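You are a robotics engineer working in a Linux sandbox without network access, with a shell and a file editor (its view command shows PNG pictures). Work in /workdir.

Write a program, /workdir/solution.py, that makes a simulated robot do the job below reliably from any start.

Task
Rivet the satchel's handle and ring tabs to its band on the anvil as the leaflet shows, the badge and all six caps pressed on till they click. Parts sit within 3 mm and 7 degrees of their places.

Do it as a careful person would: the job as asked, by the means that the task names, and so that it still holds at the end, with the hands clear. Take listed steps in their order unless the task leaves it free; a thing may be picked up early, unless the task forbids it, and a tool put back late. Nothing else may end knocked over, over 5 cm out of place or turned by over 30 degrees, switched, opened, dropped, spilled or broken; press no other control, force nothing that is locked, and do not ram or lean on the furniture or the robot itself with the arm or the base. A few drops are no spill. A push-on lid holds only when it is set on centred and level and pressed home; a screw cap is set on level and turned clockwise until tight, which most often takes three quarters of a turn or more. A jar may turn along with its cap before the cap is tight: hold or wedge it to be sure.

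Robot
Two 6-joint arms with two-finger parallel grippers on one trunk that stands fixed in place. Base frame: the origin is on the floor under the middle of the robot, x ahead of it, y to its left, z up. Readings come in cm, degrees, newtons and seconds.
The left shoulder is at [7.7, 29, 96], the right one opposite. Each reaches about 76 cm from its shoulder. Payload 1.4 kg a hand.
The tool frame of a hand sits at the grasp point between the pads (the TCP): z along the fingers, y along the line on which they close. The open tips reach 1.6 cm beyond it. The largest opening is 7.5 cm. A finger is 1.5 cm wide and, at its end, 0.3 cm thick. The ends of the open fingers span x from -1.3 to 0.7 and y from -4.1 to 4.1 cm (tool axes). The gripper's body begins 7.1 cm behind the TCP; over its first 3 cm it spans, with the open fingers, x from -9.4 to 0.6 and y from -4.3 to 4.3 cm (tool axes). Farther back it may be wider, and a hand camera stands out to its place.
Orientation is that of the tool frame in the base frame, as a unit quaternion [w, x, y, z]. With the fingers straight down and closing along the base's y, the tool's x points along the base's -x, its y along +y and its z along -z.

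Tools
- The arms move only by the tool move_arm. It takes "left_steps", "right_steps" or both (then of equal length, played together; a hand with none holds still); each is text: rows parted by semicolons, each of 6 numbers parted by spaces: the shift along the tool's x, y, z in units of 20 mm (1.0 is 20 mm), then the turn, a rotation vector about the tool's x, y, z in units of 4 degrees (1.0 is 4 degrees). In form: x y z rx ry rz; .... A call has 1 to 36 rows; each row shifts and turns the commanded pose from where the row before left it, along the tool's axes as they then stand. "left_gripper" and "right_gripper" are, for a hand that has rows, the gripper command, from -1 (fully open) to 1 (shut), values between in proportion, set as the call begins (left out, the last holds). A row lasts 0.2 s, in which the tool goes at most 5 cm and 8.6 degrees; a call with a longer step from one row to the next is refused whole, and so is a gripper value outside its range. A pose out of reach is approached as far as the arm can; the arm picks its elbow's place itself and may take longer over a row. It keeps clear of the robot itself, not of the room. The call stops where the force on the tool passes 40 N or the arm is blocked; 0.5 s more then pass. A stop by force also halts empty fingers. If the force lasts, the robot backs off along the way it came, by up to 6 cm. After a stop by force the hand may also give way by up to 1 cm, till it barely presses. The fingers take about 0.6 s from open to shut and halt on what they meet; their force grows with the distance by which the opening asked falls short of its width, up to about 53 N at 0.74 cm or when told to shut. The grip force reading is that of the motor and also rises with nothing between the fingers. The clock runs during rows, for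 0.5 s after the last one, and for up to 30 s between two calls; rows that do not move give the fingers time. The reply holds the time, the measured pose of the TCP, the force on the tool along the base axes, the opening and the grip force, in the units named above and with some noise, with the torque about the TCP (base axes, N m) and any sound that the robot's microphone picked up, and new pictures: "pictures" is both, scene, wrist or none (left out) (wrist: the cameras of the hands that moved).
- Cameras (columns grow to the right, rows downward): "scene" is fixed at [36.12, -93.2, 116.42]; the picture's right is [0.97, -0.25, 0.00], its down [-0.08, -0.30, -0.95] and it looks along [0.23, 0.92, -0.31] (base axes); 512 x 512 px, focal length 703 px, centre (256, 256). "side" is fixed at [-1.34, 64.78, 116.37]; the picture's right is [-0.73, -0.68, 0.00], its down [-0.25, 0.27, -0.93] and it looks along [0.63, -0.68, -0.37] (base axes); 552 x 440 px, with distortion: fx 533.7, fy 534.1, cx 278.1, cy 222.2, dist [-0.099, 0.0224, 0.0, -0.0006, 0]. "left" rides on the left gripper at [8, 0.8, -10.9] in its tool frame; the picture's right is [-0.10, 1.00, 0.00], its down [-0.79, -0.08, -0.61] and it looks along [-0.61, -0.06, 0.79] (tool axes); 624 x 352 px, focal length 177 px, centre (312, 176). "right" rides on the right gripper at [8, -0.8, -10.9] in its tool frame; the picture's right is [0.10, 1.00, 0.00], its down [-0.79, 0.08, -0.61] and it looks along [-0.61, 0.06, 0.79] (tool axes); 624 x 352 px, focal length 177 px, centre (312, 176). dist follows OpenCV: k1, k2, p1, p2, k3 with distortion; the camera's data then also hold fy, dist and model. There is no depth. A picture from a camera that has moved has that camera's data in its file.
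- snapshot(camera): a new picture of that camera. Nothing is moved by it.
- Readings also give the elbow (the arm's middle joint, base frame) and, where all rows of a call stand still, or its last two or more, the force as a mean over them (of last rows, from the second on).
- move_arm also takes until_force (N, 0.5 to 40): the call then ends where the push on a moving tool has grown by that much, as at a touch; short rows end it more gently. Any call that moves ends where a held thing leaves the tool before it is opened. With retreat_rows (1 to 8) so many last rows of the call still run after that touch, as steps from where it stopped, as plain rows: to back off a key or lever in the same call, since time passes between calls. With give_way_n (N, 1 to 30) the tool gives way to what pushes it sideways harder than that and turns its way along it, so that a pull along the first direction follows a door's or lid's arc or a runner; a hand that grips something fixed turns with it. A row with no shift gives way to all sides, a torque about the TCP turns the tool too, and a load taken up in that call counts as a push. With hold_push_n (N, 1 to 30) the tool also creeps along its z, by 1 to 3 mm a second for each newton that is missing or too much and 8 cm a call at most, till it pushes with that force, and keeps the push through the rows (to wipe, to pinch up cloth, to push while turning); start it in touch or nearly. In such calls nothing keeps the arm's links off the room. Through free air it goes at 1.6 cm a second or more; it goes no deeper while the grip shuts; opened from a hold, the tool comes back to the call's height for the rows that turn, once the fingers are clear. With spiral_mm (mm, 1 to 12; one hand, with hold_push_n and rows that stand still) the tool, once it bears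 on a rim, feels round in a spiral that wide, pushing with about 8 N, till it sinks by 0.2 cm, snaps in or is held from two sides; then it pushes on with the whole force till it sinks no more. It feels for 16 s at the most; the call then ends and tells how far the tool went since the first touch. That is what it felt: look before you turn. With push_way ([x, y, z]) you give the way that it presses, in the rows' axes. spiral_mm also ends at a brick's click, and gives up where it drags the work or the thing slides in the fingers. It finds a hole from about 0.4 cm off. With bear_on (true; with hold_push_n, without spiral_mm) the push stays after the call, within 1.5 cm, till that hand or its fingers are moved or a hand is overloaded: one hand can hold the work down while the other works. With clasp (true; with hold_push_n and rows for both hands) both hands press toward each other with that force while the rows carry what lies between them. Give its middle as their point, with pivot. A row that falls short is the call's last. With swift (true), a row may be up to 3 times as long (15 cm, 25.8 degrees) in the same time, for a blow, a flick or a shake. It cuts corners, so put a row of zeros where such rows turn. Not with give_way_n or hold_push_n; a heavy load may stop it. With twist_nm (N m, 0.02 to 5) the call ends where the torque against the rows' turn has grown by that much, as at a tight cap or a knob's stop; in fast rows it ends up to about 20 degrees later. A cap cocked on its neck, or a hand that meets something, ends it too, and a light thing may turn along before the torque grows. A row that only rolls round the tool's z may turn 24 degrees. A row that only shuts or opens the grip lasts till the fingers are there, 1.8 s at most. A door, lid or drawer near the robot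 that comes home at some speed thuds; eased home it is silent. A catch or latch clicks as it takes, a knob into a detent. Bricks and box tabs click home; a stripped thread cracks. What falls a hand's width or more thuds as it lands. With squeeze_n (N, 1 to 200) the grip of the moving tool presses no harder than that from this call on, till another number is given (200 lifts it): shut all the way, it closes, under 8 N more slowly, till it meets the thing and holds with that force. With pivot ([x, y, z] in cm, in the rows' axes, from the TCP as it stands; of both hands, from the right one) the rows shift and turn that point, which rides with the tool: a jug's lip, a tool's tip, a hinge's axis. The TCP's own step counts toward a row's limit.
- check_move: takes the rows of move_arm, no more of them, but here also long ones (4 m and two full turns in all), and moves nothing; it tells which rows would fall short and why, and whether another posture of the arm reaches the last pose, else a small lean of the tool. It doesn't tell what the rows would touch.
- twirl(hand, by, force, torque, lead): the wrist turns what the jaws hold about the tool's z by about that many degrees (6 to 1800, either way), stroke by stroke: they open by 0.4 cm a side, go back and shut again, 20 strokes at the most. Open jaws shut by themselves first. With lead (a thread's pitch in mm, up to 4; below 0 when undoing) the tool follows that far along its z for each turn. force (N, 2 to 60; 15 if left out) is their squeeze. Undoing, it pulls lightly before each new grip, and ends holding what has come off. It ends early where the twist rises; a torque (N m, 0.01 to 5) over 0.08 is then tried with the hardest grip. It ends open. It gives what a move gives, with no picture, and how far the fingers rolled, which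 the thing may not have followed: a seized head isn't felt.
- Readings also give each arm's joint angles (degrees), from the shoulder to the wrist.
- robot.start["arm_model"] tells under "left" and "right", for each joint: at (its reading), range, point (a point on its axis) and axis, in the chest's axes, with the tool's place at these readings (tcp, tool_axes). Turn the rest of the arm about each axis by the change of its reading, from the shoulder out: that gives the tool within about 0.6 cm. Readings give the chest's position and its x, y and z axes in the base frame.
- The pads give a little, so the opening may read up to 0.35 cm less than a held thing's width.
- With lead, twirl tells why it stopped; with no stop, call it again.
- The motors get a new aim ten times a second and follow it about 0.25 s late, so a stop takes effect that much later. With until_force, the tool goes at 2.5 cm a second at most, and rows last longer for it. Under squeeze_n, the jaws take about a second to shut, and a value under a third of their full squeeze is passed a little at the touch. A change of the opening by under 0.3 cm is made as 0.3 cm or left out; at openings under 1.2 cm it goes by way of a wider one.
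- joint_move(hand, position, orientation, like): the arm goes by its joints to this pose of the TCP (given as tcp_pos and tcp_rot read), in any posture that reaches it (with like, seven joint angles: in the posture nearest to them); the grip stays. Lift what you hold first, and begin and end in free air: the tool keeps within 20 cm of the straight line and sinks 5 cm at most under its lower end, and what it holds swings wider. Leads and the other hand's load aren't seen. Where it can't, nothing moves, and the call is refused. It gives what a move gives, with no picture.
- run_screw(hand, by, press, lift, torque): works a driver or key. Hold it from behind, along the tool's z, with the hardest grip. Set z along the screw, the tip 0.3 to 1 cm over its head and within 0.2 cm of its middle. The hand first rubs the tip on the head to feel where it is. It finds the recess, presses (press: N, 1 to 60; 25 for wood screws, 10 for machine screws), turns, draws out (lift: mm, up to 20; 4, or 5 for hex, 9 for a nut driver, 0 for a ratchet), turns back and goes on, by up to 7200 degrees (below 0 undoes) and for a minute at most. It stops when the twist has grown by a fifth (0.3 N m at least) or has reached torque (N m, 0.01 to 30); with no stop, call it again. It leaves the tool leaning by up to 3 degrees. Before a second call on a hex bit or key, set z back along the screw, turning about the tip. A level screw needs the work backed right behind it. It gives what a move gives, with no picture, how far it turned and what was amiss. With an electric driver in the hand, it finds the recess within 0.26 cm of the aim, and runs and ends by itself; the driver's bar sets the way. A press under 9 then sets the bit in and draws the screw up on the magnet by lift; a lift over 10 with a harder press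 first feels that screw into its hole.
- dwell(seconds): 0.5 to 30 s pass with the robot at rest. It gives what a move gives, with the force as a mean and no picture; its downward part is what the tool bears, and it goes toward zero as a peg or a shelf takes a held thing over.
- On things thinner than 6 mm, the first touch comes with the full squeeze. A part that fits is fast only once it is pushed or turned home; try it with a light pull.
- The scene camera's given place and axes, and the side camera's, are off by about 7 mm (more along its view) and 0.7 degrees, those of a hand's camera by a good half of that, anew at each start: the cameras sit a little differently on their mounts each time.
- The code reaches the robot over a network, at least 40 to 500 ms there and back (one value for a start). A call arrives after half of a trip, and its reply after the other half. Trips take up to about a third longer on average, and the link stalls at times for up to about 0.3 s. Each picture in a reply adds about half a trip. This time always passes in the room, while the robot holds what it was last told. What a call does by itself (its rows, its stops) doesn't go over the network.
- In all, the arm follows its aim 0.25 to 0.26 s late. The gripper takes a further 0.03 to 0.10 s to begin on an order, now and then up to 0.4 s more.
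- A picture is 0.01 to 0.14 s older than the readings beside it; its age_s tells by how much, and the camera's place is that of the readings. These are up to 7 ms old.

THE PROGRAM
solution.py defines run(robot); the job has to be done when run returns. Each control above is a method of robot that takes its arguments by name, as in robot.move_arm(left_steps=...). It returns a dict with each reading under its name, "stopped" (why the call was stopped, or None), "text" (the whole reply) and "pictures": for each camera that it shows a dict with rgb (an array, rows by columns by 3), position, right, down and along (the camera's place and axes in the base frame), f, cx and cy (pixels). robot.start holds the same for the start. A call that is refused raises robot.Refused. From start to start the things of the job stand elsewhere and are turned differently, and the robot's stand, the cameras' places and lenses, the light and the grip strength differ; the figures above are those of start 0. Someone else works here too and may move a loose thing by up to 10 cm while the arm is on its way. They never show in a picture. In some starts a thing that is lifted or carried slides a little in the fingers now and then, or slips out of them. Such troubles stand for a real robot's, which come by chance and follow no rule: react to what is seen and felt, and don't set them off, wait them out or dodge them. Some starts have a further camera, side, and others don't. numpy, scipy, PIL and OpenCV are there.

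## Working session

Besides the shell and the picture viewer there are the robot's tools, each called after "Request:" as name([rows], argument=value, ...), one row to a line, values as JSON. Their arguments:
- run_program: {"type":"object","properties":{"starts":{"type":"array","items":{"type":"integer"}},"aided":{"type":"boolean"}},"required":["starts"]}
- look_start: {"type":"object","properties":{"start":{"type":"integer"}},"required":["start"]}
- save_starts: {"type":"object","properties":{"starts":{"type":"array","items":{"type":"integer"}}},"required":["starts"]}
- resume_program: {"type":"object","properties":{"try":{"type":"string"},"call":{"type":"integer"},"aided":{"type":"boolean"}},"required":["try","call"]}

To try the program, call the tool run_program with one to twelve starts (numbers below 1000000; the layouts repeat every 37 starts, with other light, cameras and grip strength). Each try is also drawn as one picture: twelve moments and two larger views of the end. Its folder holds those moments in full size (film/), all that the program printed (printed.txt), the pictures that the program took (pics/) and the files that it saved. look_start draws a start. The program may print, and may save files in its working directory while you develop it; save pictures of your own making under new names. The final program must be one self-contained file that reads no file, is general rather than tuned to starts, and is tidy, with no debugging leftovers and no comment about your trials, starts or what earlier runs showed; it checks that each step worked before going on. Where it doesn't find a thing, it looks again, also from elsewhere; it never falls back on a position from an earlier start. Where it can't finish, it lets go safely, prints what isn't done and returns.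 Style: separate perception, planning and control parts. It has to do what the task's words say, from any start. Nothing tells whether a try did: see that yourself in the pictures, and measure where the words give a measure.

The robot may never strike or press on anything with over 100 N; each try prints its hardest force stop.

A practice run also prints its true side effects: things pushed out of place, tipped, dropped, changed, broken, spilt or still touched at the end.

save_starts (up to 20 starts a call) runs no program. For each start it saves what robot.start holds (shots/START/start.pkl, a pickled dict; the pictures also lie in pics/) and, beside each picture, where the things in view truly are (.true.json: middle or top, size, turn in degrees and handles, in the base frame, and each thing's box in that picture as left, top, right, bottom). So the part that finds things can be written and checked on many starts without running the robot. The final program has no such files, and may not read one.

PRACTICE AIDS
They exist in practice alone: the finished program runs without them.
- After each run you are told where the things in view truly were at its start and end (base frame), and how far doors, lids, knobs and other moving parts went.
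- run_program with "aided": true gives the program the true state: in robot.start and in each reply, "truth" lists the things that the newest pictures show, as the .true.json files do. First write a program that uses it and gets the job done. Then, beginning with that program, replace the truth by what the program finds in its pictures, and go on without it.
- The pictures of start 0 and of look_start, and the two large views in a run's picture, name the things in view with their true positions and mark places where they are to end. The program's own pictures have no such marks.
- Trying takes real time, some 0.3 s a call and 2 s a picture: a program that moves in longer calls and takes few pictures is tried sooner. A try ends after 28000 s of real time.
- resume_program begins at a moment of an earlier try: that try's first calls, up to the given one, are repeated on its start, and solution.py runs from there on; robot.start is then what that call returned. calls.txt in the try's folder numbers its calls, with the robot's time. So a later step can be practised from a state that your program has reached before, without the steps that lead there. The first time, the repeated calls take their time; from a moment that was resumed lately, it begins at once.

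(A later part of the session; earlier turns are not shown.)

```bash
cd /workdir && wc -l src/*.py dev/*.py && cat mk.sh && cat src/00*.py src/10_geometry.py
```

```text
   152 src/10_geometry.py
   322 src/20_camera.py
   172 src/21_shapes.py
    61 src/22_parts.py
   200 src/23_find.py
    18 src/24_scene.py
    52 src/25_scene.py
   123 src/30_plan.py
   146 src/40_arm.py
   159 src/50_job.py
    57 dev/base.py
    80 dev/cal.py
    48 dev/closeups.py
    40 dev/dims.py
    19 dev/explore.py
    50 dev/harness.py
    21 dev/kin.py
    15 dev/mont.py
    66 dev/off.py
    68 dev/old_parts.py
    46 dev/rect.py
    94 dev/sfm.py
    11 dev/survey1.py
    16 dev/util.py
    28 dev/x1.py
     7 dev/x2.py
    14 dev/x3.py
    27 dev/xlib.py
  2112 total
#!/bin/sh
cd /workdir; cat src/*.py dev/harness.py "$@" > solution.py; python3 -m py_compile solution.py
"""Rivets a satchel's handle and ring tabs to its band on the anvil.

The file has four parts: geometry, perception, planning and control; the job at the end ties
them together. Lengths are in cm, angles in degrees, and poses are 4 x 4 matrices.
"""
import functools
import itertools

import cv2
import numpy as np
from scipy.spatial import ConvexHull
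from scipy.spatial.transform import Rotation

# =============================================================================================
# Geometry
# =============================================================================================

X, Y, Z = np.eye(3)


def norm(v):
    return np.linalg.norm(v, axis=-1)


def dot(a, b):
    return np.sum(a * b, -1)


def unit(v):
    return v / np.maximum(norm(v), 1e-12)[..., None]


def wrap(angle, period=360.0):
    return (angle + period / 2) % period - period / 2


def heading(v):
    return np.degrees(np.arctan2(v[1], v[0]))


def angle_between(a, b):
    return np.degrees(np.arctan2(norm(np.cross(a, b)), np.dot(a, b)))


def pose(place=(0, 0, 0), turn=(0, 0, 0)):
    """The pose with this origin and this rotation vector."""
    matrix = np.eye(4)
    matrix[:3, :3] = cv2.Rodrigues(np.radians(np.asarray(turn, float)))[0]
    matrix[:3, 3] = place
    return matrix


def frame(place, x, y, z):
    matrix = np.eye(4)
    matrix[:3] = np.column_stack([x, y, z, place])
    return matrix


def inverse(matrix):
    result = np.eye(4)
    result[:3, :3] = matrix[:3, :3].T
    result[:3, 3] = -matrix[:3, 3] @ matrix[:3, :3]
    return result


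def apply(matrix, points):
    return np.asarray(points) @ matrix[:3, :3].T + matrix[:3, 3]


def turn_of(matrix):
    return Rotation.from_matrix(matrix[..., :3, :3]).as_rotvec(degrees=True)


def shifted(matrix, shift):
    return pose(shift) @ matrix


def nudged(matrix, twist):
    """The pose shifted by twist[:3] and turned about its own origin by twist[3:], in outer axes."""
    result = pose(turn=twist[3:]) @ matrix
    result[:3, 3] = matrix[:3, 3] + twist[:3]
    return result


def twist_between(start, end):
    """The twist that nudges start to end."""
    return np.r_[end[:3, 3] - start[:3, 3], turn_of(end @ inverse(start))]


def pointing(place, yaw, tilt=0.0, lean=0.0):
    """A tool pose with the fingers down, tilted towards the heading yaw and leaning sideways."""
    return (pose(place, yaw * Z) @ pose(turn=(180 - tilt) * Y) @ pose(turn=lean * X))


class Kinematics:
    """The joints of one arm, as its readings describe them."""

    LIMITS = np.array([[-148, 173], [-88, 118], [14, 175], [-88, 88], [2, 178], [-118, 118]])
    SHOULDER, UPPER_ARM, FOREARM, WRIST, FLANGE = 2.0, 26.4, (24.5, 6.0), 7.4, (4.4, 16.63)

    def __init__(self, hand, chest):
        self.sign = 1 if hand == "right" else -1
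        self.base = np.asarray(chest) + [6.0, -30.0 * self.sign, 0]

    def chain(self, joints):
        """The tool's pose, and each joint's axis and a point on it."""
        links = [((0, 0, 0), self.sign * Z, 0), (self.SHOULDER * X, Y, 0),
                 (self.UPPER_ARM * Z, Y, 90), ((self.FOREARM[0], 0, self.FOREARM[1]), Y, 90),
                 (-self.WRIST * Z, -self.sign * X, 90), ((0, 0, 0), -self.sign * Z, 0)]
        link, axes, points = pose(self.base), [], []
        for (offset, axis, zero), angle in zip(links, joints):
            link = link @ pose(offset, axis * (angle - zero))
            axes.append(link[:3, :3] @ axis)
            points.append(link[:3, 3])
        tool = link @ pose((-self.FLANGE[0], 0, -self.FLANGE[1]), 180 * Y)
        return tool, np.array(axes), np.array(points)

    def tool(self, joints):
        return self.chain(joints)[0]

    def joints(self, tool):
        """The joint angles for one or many tool poses; with the arm stretched out if too far."""
        x, _, z, place = np.moveaxis(tool[..., :3, :], -1, 0)
        wrist = place - self.FLANGE[0] * x - self.FLANGE[1] * z - self.base
        swing = np.arctan2(wrist[..., 1], wrist[..., 0])
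        out = np.stack([np.cos(swing), np.sin(swing), 0 * swing], -1)
        pitch = np.arctan2(dot(z, out), z[..., 2]) % (2 * np.pi)
        lean = np.arcsin(np.clip(z[..., 1] * out[..., 0] - z[..., 0] * out[..., 1], -1, 1))
        back = np.cos(pitch)[..., None] * out - np.sin(pitch)[..., None] * Z
        roll = np.arctan2(dot(np.cross(back, x), z), dot(back, x))
        u = dot(wrist, out) - self.SHOULDER - self.WRIST * np.sin(pitch)
        v = wrist[..., 2] - self.WRIST * np.cos(pitch)
        a, b = self.UPPER_ARM, np.hypot(*self.FOREARM)
        bend = np.arccos(np.clip((u * u + v * v - a * a - b * b) / (2 * a * b), -1, 1))
        lift = np.arctan2(u, v) - np.arctan2(b * np.sin(bend), a + b * np.cos(bend))
        elbow = bend + np.arctan2(self.FOREARM[1], self.FOREARM[0])
        return np.degrees(np.stack([self.sign * swing, lift, elbow, pitch - lift - elbow,
                                    np.pi / 2 - self.sign * lean, self.sign * roll], -1))

    def margins(self, joints):
        """How far each joint is from its limits."""
        return np.minimum(joints - self.LIMITS[:, 0], self.LIMITS[:, 1] - joints)

    def loads(self, joints):
        """The torque of the arm's own weight on each joint, in N m."""
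        tool, axes, points = self.chain(joints)
        masses = np.array([0, 1.2, 1.0, 0.45, 0.4, 0.7])
        centres = np.array([points[0], points[1:3].mean(0), points[2:4].mean(0), points[3],
                            points[4], points[4] + 7 * tool[:3, 2]])
        beyond = np.triu(np.ones((6, 6))) * masses
        levers = beyond @ centres - beyond.sum(1)[:, None] * points
        return 0.0981 * (axes[:, 1] * levers[:, 0] - axes[:, 0] * levers[:, 1])cat: 'src/00*.py': No such file or directory
```

```bash
cd /workdir && cat src/20_camera.py src/21_shapes.py
```

```text
# =============================================================================================
# Perception
# =============================================================================================

TABLE = 74.0
FINGER_END = 1.6


class Eye:
    """The camera of one hand, and what is known of how its true pose differs from the read one.

    The differences are joint offsets, the joints' sag under the arm's weight, the camera's seat
    on its mount, and a shift of the whole arm.
    """

    SPREAD = np.r_[0.4, 0.8, 0.7, 2, 1.5, 2.5, 0.04, 0.07, 0.3, 0.5, [0.08] * 3, [0.2] * 3, 1, 0.4, 0.4]
    SAG = np.array([0.06, 0.08, 0.3, 0.7])  # degrees per N m

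    def __init__(self, hand, start):
        self.hand = hand
        self.kinematics = Kinematics(hand, start["chest position"])
        self.read_mount = inverse(read_tool(start, hand)) @ read_camera(start["pictures"][hand])
        self.grip = inverse(self.read_mount)  # the pose of the fingers in the camera's axes
        self.errors = np.zeros(len(self.SPREAD))
        self.white = None

    def bend(self, joints):
        """How far the true joint angles are from the read ones."""
        sag = (self.SAG + self.errors[6:10]) * self.kinematics.loads(joints)[1:5]
        return self.errors[:6] + np.r_[0, sag, 0]

    def seat(self):
        return inverse(self.grip) @ pose(self.errors[10:13], self.errors[13:16])

    def camera(self, joints, slack=0):
        """The true camera pose, and how it is nudged by each joint and by each of the errors."""
        tool, axes, points = self.kinematics.chain(joints + self.bend(joints) + slack)
        camera = tool @ self.seat()
        by_joint = np.c_[np.radians(np.cross(axes, camera[:3, 3] - points)), axes].T
        by_sag = by_joint[:, 1:5] * self.kinematics.loads(joints)[1:5]
        by_errors = np.c_[by_joint, by_sag, np.kron(np.eye(2), camera[:3, :3]), np.eye(6, 3)]
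        return shifted(camera, self.errors[16:]), by_joint, by_errors

    def fingers(self, joints):
        """The true pose of the fingers at these joint readings."""
        tool = self.kinematics.tool(joints + self.bend(joints))
        return shifted(tool @ self.seat() @ self.grip, self.errors[16:])

    def joints_for(self, fingers):
        """The joint readings at which the fingers truly have this pose."""
        tool = shifted(fingers, -self.errors[16:]) @ inverse(self.seat() @ self.grip)
        true = self.kinematics.joints(tool)
        return true - self.bend(true - self.errors[:6])


def read_tool(reply, hand):
    turn = Rotation.from_quat(np.roll(reply[hand + "_tcp_rot"], -1))
    return pose(reply[hand + "_tcp_pos"], turn.as_rotvec(degrees=True))


def read_camera(picture):
    axes = np.column_stack([picture["right"], picture["down"], picture["along"]])
    return pose(picture["position"], turn_of(axes))


def hull(points):
    return cv2.convexHull(np.asarray(points, np.float32), returnPoints=False)[:, 0]


def fill(mask, outline, value=1):
    corners = np.round(np.clip(outline, -2000, 2000) * 16).astype(np.int32)
    cv2.fillConvexPoly(mask, corners[hull(outline)], value, shift=4)


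def finger_solids(opening):
    """The two fingers in the tool frame, each as a stack of convex pieces."""
    # height above the tip, x of the slanted edge, y of the inner and of the outer face
    sections = [(0, -0.52, 0.0, 0.27), (2.64, -2.77, 0.07, 0.75), (5, -5.03, 0.27, 1.74),
                (5.8, -9.4, 0.3, 2.1), (8.7, -9.4, 0.3, 2.5)]
    return [np.array([(x, side * (opening / 2 + y), FINGER_END - height)
                      for height, edge, *faces in pair for x in (edge, 0.7) for y in faces])
            for pair in zip(sections, sections[1:]) for side in (-1, 1)]


class View:
    """One picture of a hand camera, white-balanced on the table."""

    SLACK = np.array([0.1, 0.04, 0.06, 0.06, 0.07, 0.07])  # play of the joints

    def __init__(self, eye, reply):
        picture = reply["pictures"][eye.hand]
        self.eye = eye
        self.focal = picture["f"]
        self.centre = np.array([picture["cx"], picture["cy"]]) - 0.5
        self.opening = reply[eye.hand + "_grip_width"]
        self.joints = eye.kinematics.joints(read_camera(picture) @ inverse(eye.read_mount))
        self.slack = np.zeros(6)
        self.update()
        self.raw, self.channels = picture["rgb"], {}
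        self.clear = self.beside_gripper()
        self.white = self.table_colour()

    def update(self):
        self.camera, self.by_slack, self.by_errors = self.eye.camera(self.joints, self.slack)

    @property
    def fingers(self):
        return self.camera @ self.eye.grip

    def pixels(self, seen):
        """The pixels of points given in the camera's axes."""
        return seen[..., :2] / np.maximum(seen[..., 2:], 0.5) * self.focal + self.centre

    def project(self, points):
        return self.pixels(apply(inverse(self.camera), points))

    def rays(self, pixels):
        flat = (np.asarray(pixels) - self.centre) / self.focal
        return np.concatenate([flat, np.ones_like(flat[..., :1])], -1) @ self.camera[:3, :3].T

    def on_level(self, pixels, level):
        """The points at this height that the pixels show."""
        rays = self.rays(pixels)
        depth = (level - self.camera[2, 3]) / np.minimum(rays[..., 2:], -1e-3)
        return self.camera[:3, 3] + rays * depth

    def scale(self, points):
        """Pixels per cm at these points."""
        return self.focal / np.maximum((points - self.camera[:3, 3]) @ self.camera[:3, 2], 0.5)

    def beside_gripper(self, margin=2):
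        mask = np.zeros(self.raw.shape[:2], np.uint8)
        body = np.array(list(itertools.product((-9.4, 0.7), (-4.6, 4.6), (-6.8, -10.0))))
        for solid in finger_solids(self.opening) + [body]:
            fill(mask, self.pixels(apply(self.eye.grip, solid)))
        return 1 - cv2.dilate(mask, np.ones((2 * margin + 1,) * 2, np.uint8))

    def table_colour(self):
        """The commonest greyish colour where the table should be."""
        rows, columns = np.nonzero(self.clear[::4, ::4])
        spots = self.on_level(np.c_[columns, rows] * 4.0, TABLE)
        colours = self.raw[rows * 4, columns * 4].astype(np.float32) + 1
        tint = np.log(colours[:, 2] / colours[:, 0])
        keep = ((abs(spots[:, 0] - 45) < 22) & (abs(spots[:, 1] - 5) < 35) & (abs(tint - 0.12) < 0.2)
                & (colours[:, 1] > 55))
        if keep.sum() < 50:
            return np.full(3, 130, np.float32) if self.eye.white is None else self.eye.white
        self.eye.white = np.median(colours[keep], 0)
        return self.eye.white

    def channel(self, name):
        """The picture as "rgb", "grey", "blue", "red" or "gold"; the table is 1 or 0, brown is below 0."""
        if name not in self.channels:
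            image = self.raw.astype(np.float32) / self.white
            red, green, blue = image.transpose(2, 0, 1)
            if name == "grey":
                image = (red + green + blue) / 3
            elif name == "blue":
                image = blue.copy()
            elif name == "red":
                image = (red - green) / (red + green + 0.15)
            elif name == "gold":
                image = 2 * ((green - blue) / (green + blue + 0.15) - 1.2 * self.channel("red"))
            self.channels[name] = image
        return self.channels[name]

    def shows(self, points):
        return sample(self.clear, self.project(points), cv2.INTER_NEAREST) > 0


def sample(image, pixels, method=cv2.INTER_LINEAR):
    """The image's values at pixels of any array shape; zero outside it."""
    flat = np.asarray(pixels, np.float32).reshape(-1, 2)
    padded = np.resize(flat, (len(flat) // 512 + 1, 512, 2)) if len(flat) else np.zeros((1, 1, 2), np.float32)
    values = cv2.remap(image, padded, None, method).reshape(-1, *image.shape[2:])
    return values[:len(flat)].reshape(np.shape(pixels)[:-1] + image.shape[2:])


class Body:
    """A rigid thing: its shape, its pose, and how far that may be from a first guess."""

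    def __init__(self, shape, guess, spread=(0,) * 6):
        self.shape = shape
        self.pose = guess.copy()
        self.holder = None  # the eye of the hand that holds it; the pose is then in the tool frame
        self.expect(spread)

    def expect(self, spread):
        self.guess, self.spread = self.pose.copy(), np.maximum(spread, 1e-4)

    @property
    def place(self):
        return self.pose[:3, 3]


class Sighting:
    """Where points of a body were found in a view, each measured along one picture direction."""

    def __init__(self, view, body, points, directions, pixels, noise):
        self.view, self.body, self.points, self.directions = view, body, points, directions
        self.offsets = np.sum(directions * pixels, 1)
        self.noise = np.broadcast_to(noise, len(points))

    def linearise(self):
        """The misfit in pixels and its slopes by nudges of the camera and of the body."""
        view, body = self.view, self.body
        outer = view.fingers if body.holder is view.eye else np.eye(4)
        world = apply(outer @ body.pose, self.points)
        seen = apply(inverse(view.camera), world)
        misfit = np.sum(self.directions * view.pixels(seen), 1) - self.offsets
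        depth = np.maximum(seen[:, 2:], 0.5)
        along = -np.sum(self.directions * seen[:, :2], 1, keepdims=True) / depth
        slope = (np.c_[self.directions, along] * view.focal / depth) @ view.camera[:3, :3].T
        by_camera = -np.c_[slope, np.radians(np.cross(world - view.camera[:3, 3], slope))]
        slope = slope @ outer[:3, :3]
        by_body = np.c_[slope, np.radians(np.cross(self.points @ body.pose[:3, :3].T, slope))]
        return misfit, by_camera * (body.holder is not view.eye), by_body


def adjust(sightings, bodies=(), views=(), eyes=(), tolerance=1.0, rounds=2):
    """Moves the given bodies, views and eyes to fit the sightings; returns the covariances."""
    slots, size = {}, 0
    for item in (*bodies, *views, *eyes):
        width = len(Eye.SPREAD) if item in eyes else 6
        slots[item], size = np.arange(size, size + width), size + width
    for _ in range(rounds):
        weights = np.concatenate([b.spread for b in bodies] + [View.SLACK] * len(views)
                                 + [Eye.SPREAD] * len(eyes)) ** -2.0
        gradient = weights * np.concatenate([twist_between(b.guess, b.pose) for b in bodies]
                                            + [v.slack for v in views] + [e.errors for e in eyes])
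        normal = np.diag(weights)
        for sighting in sightings:
            view = sighting.view
            misfit, by_camera, by_body = sighting.linearise()
            blocks = [(slots[item], slope) for item, slope in (
                (sighting.body, by_body), (view, by_camera @ view.by_slack),
                (view.eye, by_camera @ view.by_errors)) if item in slots]
            if blocks:
                index, slope = np.concatenate([b[0] for b in blocks]), np.hstack([b[1] for b in blocks])
                weight = sighting.noise ** -2.0 / (1 + (misfit / tolerance) ** 2)
                normal[np.ix_(index, index)] += slope.T @ (slope * weight[:, None])
                gradient[index] += slope.T @ (weight * misfit)
        covariance = np.linalg.inv(normal)
        step = -covariance @ gradient
        for body in bodies:
            body.pose = nudged(body.pose, step[slots[body]])
        for eye in eyes:
            eye.errors = eye.errors + step[slots[eye]]
        for view in views:
            view.slack = view.slack + step[slots[view]]
            view.update()
    return {item: covariance[np.ix_(slot, slot)] for item, slot in slots.items()}


def gold_spots(view):
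    """The middles of the gold patches that are about as big as a post or a cap."""
    gold = cv2.GaussianBlur(view.channel("gold"), (0, 0), 0.9)
    count, labels, boxes, _ = cv2.connectedComponentsWithStats((gold > 0.14).astype(np.uint8))
    spots = []
    for label in range(1, count):
        left, top, width, height, area = boxes[label]
        if area < 5 or max(width, height) > 60 or min(left, top) < 2:
            continue
        window = np.s_[top - 2:top + height + 2, left - 2:left + width + 2]
        if view.clear[window].shape != (height + 4, width + 4) or not view.clear[window].all():
            continue
        patch = gold[window] * (labels[window] == label)
        weight = np.clip(patch / patch.max() * 2.5 - 0.5, 0, 1)
        rows, columns = np.indices(weight.shape)
        pixel = np.array([np.sum(weight * columns), np.sum(weight * rows)]) / weight.sum()
        pixel += [left - 2, top - 2]
        place = view.on_level(pixel, TABLE + 0.5)
        area = weight.sum() / view.scale(place) ** 2 / norm(view.rays(pixel))
        if patch.max() > 0.2 and 0.35 < area < 2.0 and 12 < place[0] < 82 and abs(place[1]) < 60:
            spots.append(pixel)
    return np.reshape(spots, (-1, 2))


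def match_patterns(seen, known, reach):
    """Pairs points of two plane patterns that differ by a small shift, turn and scale."""
    seen, known = seen[:, 0] + 1j * seen[:, 1], known[:, 0] + 1j * known[:, 1]
    best, pairs = 0, []
    for a, b in zip(*np.nonzero(abs(seen[:, None] - known) < reach)):
        for scale, turn in itertools.product((0.92, 1, 1.08), np.radians(np.linspace(-1.2, 1.2, 7) * reach)):
            gaps = abs(((seen - seen[a]) * scale * np.exp(1j * turn) + known[b])[:, None] - known)
            score = np.exp(-(gaps.min(1) / 1.2) ** 2).sum()
            if score > best:
                best = score
                pairs = [(i, j) for i, j in enumerate(gaps.argmin(1))
                         if gaps[i, j] < 1.5 and gaps[:, j].argmin() == i]
    return pairs if len(pairs) >= 3 else []


def calibrate_on_spots(views):
    """Finds the eyes' errors from how the small gold parts line up between views."""
    def sight(view, body, pixel):
        return Sighting(view, body, np.zeros((2, 3)), np.eye(2), np.array([pixel] * 2), 0.5)

    marks, sightings, done = [], [], []
    for view in views:
        view.update()
        pixels = gold_spots(view)
        known = sum(other.eye is view.eye for other in done)
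        done.append(view)
        eyes = list({other.eye: 0 for other in done})
        pairs = []
        if marks and len(pixels):
            pairs = match_patterns(view.on_level(pixels, TABLE + 0.5), np.array([m.place for m in marks]),
                                   8.0 if known < 2 else 3.0)
        if pairs:
            adjust(sightings + [sight(view, marks[j], pixels[i]) for i, j in pairs], marks, done, eyes, 4.0, 4)
        for pixel in pixels:
            gaps = [norm(view.project(mark.place) - pixel) for mark in marks]
            if not gaps or min(gaps) > 3 + 0.4 * view.scale(view.on_level(pixel, TABLE)):
                marks.append(Body(None, pose(view.on_level(pixel, TABLE + 0.45)), (5, 5, 0.3, 0, 0, 0)))
                gaps.append(0)
            sightings.append(sight(view, marks[np.argmin(gaps)], pixel))
        adjust(sightings, marks, done, eyes, 1.0, 2)
    adjust(sightings, marks, done, eyes, 0.7, 4)
    return marks, sightings


class Piece:
    """A convex piece of a shape. Its look names a channel and whether it is high (1), low (-1)
    or just different (0) inside the outline; a piece with no look only hides things."""

    def __init__(self, corners, look=None, solid=True):
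        self.corners, self.look = np.array(corners, float), look
        self.planes = np.unique(ConvexHull(self.corners).equations.round(6), axis=0) if solid else None

    def crossed(self, origin, points, margin):
        """How far along each sight line (1 is at the point) it enters the piece; inf if never."""
        gap = -(self.planes[:, :3] @ origin + self.planes[:, 3] - margin)
        rate = (points - origin) @ self.planes[:, :3].T
        share = gap / np.where(abs(rate) < 1e-9, 1e-9, rate)
        enter = np.where(rate <= -1e-9, share, 0).max(1)
        return np.where(enter < np.where(rate > -1e-9, share, np.inf).min(1), enter, np.inf)


def prism(outline, *levels):
    return np.vstack([np.c_[outline, np.full(len(outline), level)] for level in levels])


def circle(radius, x=0.0, y=0.0, count=16):
    angles = np.arange(count) * 2 * np.pi / count
    return np.c_[np.cos(angles), np.sin(angles)] * radius + [x, y]


def rectangle(half_length, half_width, corner=0.0):
    signs = np.array([(1, 1), (-1, 1), (-1, -1), (1, -1)])
    centres = signs * [half_length - corner, half_width - corner]
    return np.vstack([circle(corner, *centre, count=16 if corner else 1) for centre in centres])


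def turned(*profile):
    """The corners of a round piece, from (radius, height) pairs."""
    return np.vstack([prism(circle(radius), level) for radius, level in profile])


def outer_frame(view, body):
    return view.fingers @ body.pose if body.holder is view.eye else body.pose


def hidden(view, points, blockers, margin=0.0):
    """Which of the points lie behind one of the bodies."""
    result, origin = np.zeros(len(points), bool), view.camera[:3, 3]
    for blocker in blockers:
        if blocker.holder in (None, view.eye):
            inward = inverse(outer_frame(view, blocker))
            start, ends = apply(inward, origin), apply(inward, points)
            miss = norm(np.cross(unit(ends - start), blocker.shape.middle - start))
            if miss.min() < blocker.shape.radius + margin:
                for piece in blocker.shape.solids:
                    result |= piece.crossed(start, ends, margin) < 1
    return result


def outline_samples(view, body, blockers=(), spacing=2.0):
    """Yields each look with the visible points of its outlines, their pixels and outward normals."""
    placed = outer_frame(view, body)
    to_camera = inverse(view.camera) @ placed
    origin = inverse(to_camera)[:3, 3]
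    margin = 1.0 / view.scale(placed[:3, 3])
    blockers = [blocker for blocker in blockers if blocker is not body]
    for piece in body.shape.pieces:
        seen = apply(to_camera, piece.corners)
        if piece.look is None or seen[:, 2].min() < 1.5:
            continue
        order = hull(view.pixels(seen))
        corners, seen = piece.corners[order], seen[order]
        sides = np.roll(view.pixels(seen), -1, 0) - view.pixels(seen)
        lengths = np.maximum(norm(sides), 1e-6)
        count = int(np.clip(lengths.sum() / spacing, 10, 700))
        run = (np.arange(count) + 0.5) / count * lengths.sum()
        side = np.searchsorted(np.cumsum(lengths), run)
        after = (side + 1) % len(corners)
        share = 1 - (np.cumsum(lengths)[side] - run) / lengths[side]
        share = share * seen[side, 2] / (share * seen[side, 2] + (1 - share) * seen[after, 2])
        points = corners[side] + share[:, None] * (corners[after] - corners[side])
        normals = unit(sides[side])[:, ::-1] * [1, -1]
        pixels = view.pixels(apply(to_camera, points))
        keep = np.all([sample(view.clear, pixels + step * normals, cv2.INTER_NEAREST) for step in (-2, 2)], 0)
        if piece.look == GOLD and norm(placed[:3, 3] - view.fingers[:3, 3]) < 6:
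            hand = Body(gripper(round(view.opening, 1), False), view.fingers)
            beside = (pixels + step * normals for step in (-0.5, 1.8))
            depths = apply(to_camera, points)[:, 2:] + 0.3
            keep = ~np.any([hidden(view, view.camera[:3, 3] + view.rays(spots) * depths, [hand], 0.03)
                            for spots in beside], 0)
        for other in body.shape.solids:
            if other is not piece and keep.any():
                if other.look == piece.look and piece.planes is not None:
                    keep &= np.isinf(other.crossed(origin, points, 0.5 * margin))
                else:
                    keep &= other.crossed(origin, points, -0.02) > 0.995
        if keep.any():
            nearer = points + 0.4 * unit(origin - points)
            keep &= ~hidden(view, apply(placed, nearer), blockers, min(margin, 0.12))
        if keep.any():
            yield piece.look, points[keep], pixels[keep], normals[keep]


def trace(view, body, reach=2.0, blockers=(), noise=0.6):
    """Finds the body's outlines within about reach pixels of where its pose puts them."""
    steps = np.arange(-np.ceil(reach + 2.5), np.ceil(reach + 2.5) + 0.1, 0.5)
    found, tried = [], 0
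    for (name, sign), points, pixels, normals in outline_samples(view, body, blockers):
        spots = pixels[:, None] + steps[:, None] * normals[:, None]
        sideways = normals[:, None, ::-1] * [0.7, -0.7]
        profile = sum(sample(view.channel(name), spots + k * sideways) for k in (-1, 0, 1)) / 3
        change = profile[:, :-3] - profile[:, 3:]
        change = np.maximum(sign * change, 0) if sign else norm(change) / np.sqrt(3)
        offsets = (steps[:-3] + steps[3:]) / 2
        peak = np.argmax(change * np.exp(-0.5 * (offsets / reach) ** 2) * (abs(offsets) <= reach + 0.5), 1)
        near = abs(offsets - offsets[peak, None]) <= 1.6
        strength = np.max(change * near, 1)
        weight = np.maximum(change - 0.5 * strength[:, None], 0) * near + 1e-9
        shift = weight @ offsets / weight.sum(1)
        good = strength > 0.04
        tried += len(points)
        found.append((points[good], normals[good], (pixels + shift[:, None] * normals)[good],
                      noise * np.hypot(1, 0.08 / strength[good])))
    if not found:
        found = [(np.zeros((0, 3)), np.zeros((0, 2)), np.zeros((0, 2)), np.zeros(0))]
    sighting = Sighting(view, body, *map(np.concatenate, zip(*found)))
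    sighting.tried = tried
    return sighting


LIGHT, DARK, GOLD, RED, GREEN, ANY = ("grey", 1), ("grey", -1), ("gold", 1), ("red", 1), ("red", -1), ("rgb", 0)


def edge_points(corners, spacing=0.3):
    """Points along the edges of a convex piece."""
    solid = ConvexHull(corners)
    points = [corners[solid.vertices]]
    for face, (triangle, neighbours) in enumerate(zip(solid.simplices, solid.neighbors)):
        for opposite, other in enumerate(neighbours):
            if face < other and solid.equations[face, :3] @ solid.equations[other, :3] < 0.999:
                start, end = corners[np.delete(triangle, opposite)]
                points.append(np.linspace(start, end, int(norm(end - start) / spacing) + 2)[1:-1])
    points = np.vstack(points)
    return points[np.unique((points / (0.7 * spacing)).round(), axis=0, return_index=True)[1]]


class Shape:
    """The convex pieces of a kind of thing, in its own frame."""

    def __init__(self, name, pieces):
        self.name, self.pieces = name, pieces
        self.solids = [piece for piece in pieces if piece.planes is not None]
        self.corners = np.vstack([piece.corners for piece in pieces])
        self.middle = (self.corners.min(0) + self.corners.max(0)) / 2
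        self.radius = norm(self.corners - self.middle).max()
        self.edges = np.vstack([edge_points(piece.corners) for piece in self.solids])

    def distance(self, points):
        """Roughly how far the nearest of the points is from the shape; below zero inside it."""
        points = points[np.all((points > self.corners.min(0) - 1.5) & (points < self.corners.max(0) + 1.5), 1)]
        return min((points @ piece.planes[:, :3].T + piece.planes[:, 3]).max(1).min(initial=1.5)
                   for piece in self.solids)


def holes(places, radius, level, look):
    return [Piece(prism(circle(radius, x), level), look, solid=False) for x in places]


def tube(path, radii, look):
    """A bent tube along a path in the x-z plane."""
    normals = unit(np.gradient(path, axis=0, edge_order=2)) @ [[0, 0, 1], [-1, 0, 0]]
    rings = [(x, 0, z) + circle(radius, count=12) @ [Y, normal]
             for (x, z), normal, radius in zip(path, normals, radii)]
    return [Piece(np.vstack(pair), look) for pair in zip(rings, rings[1:])]
```

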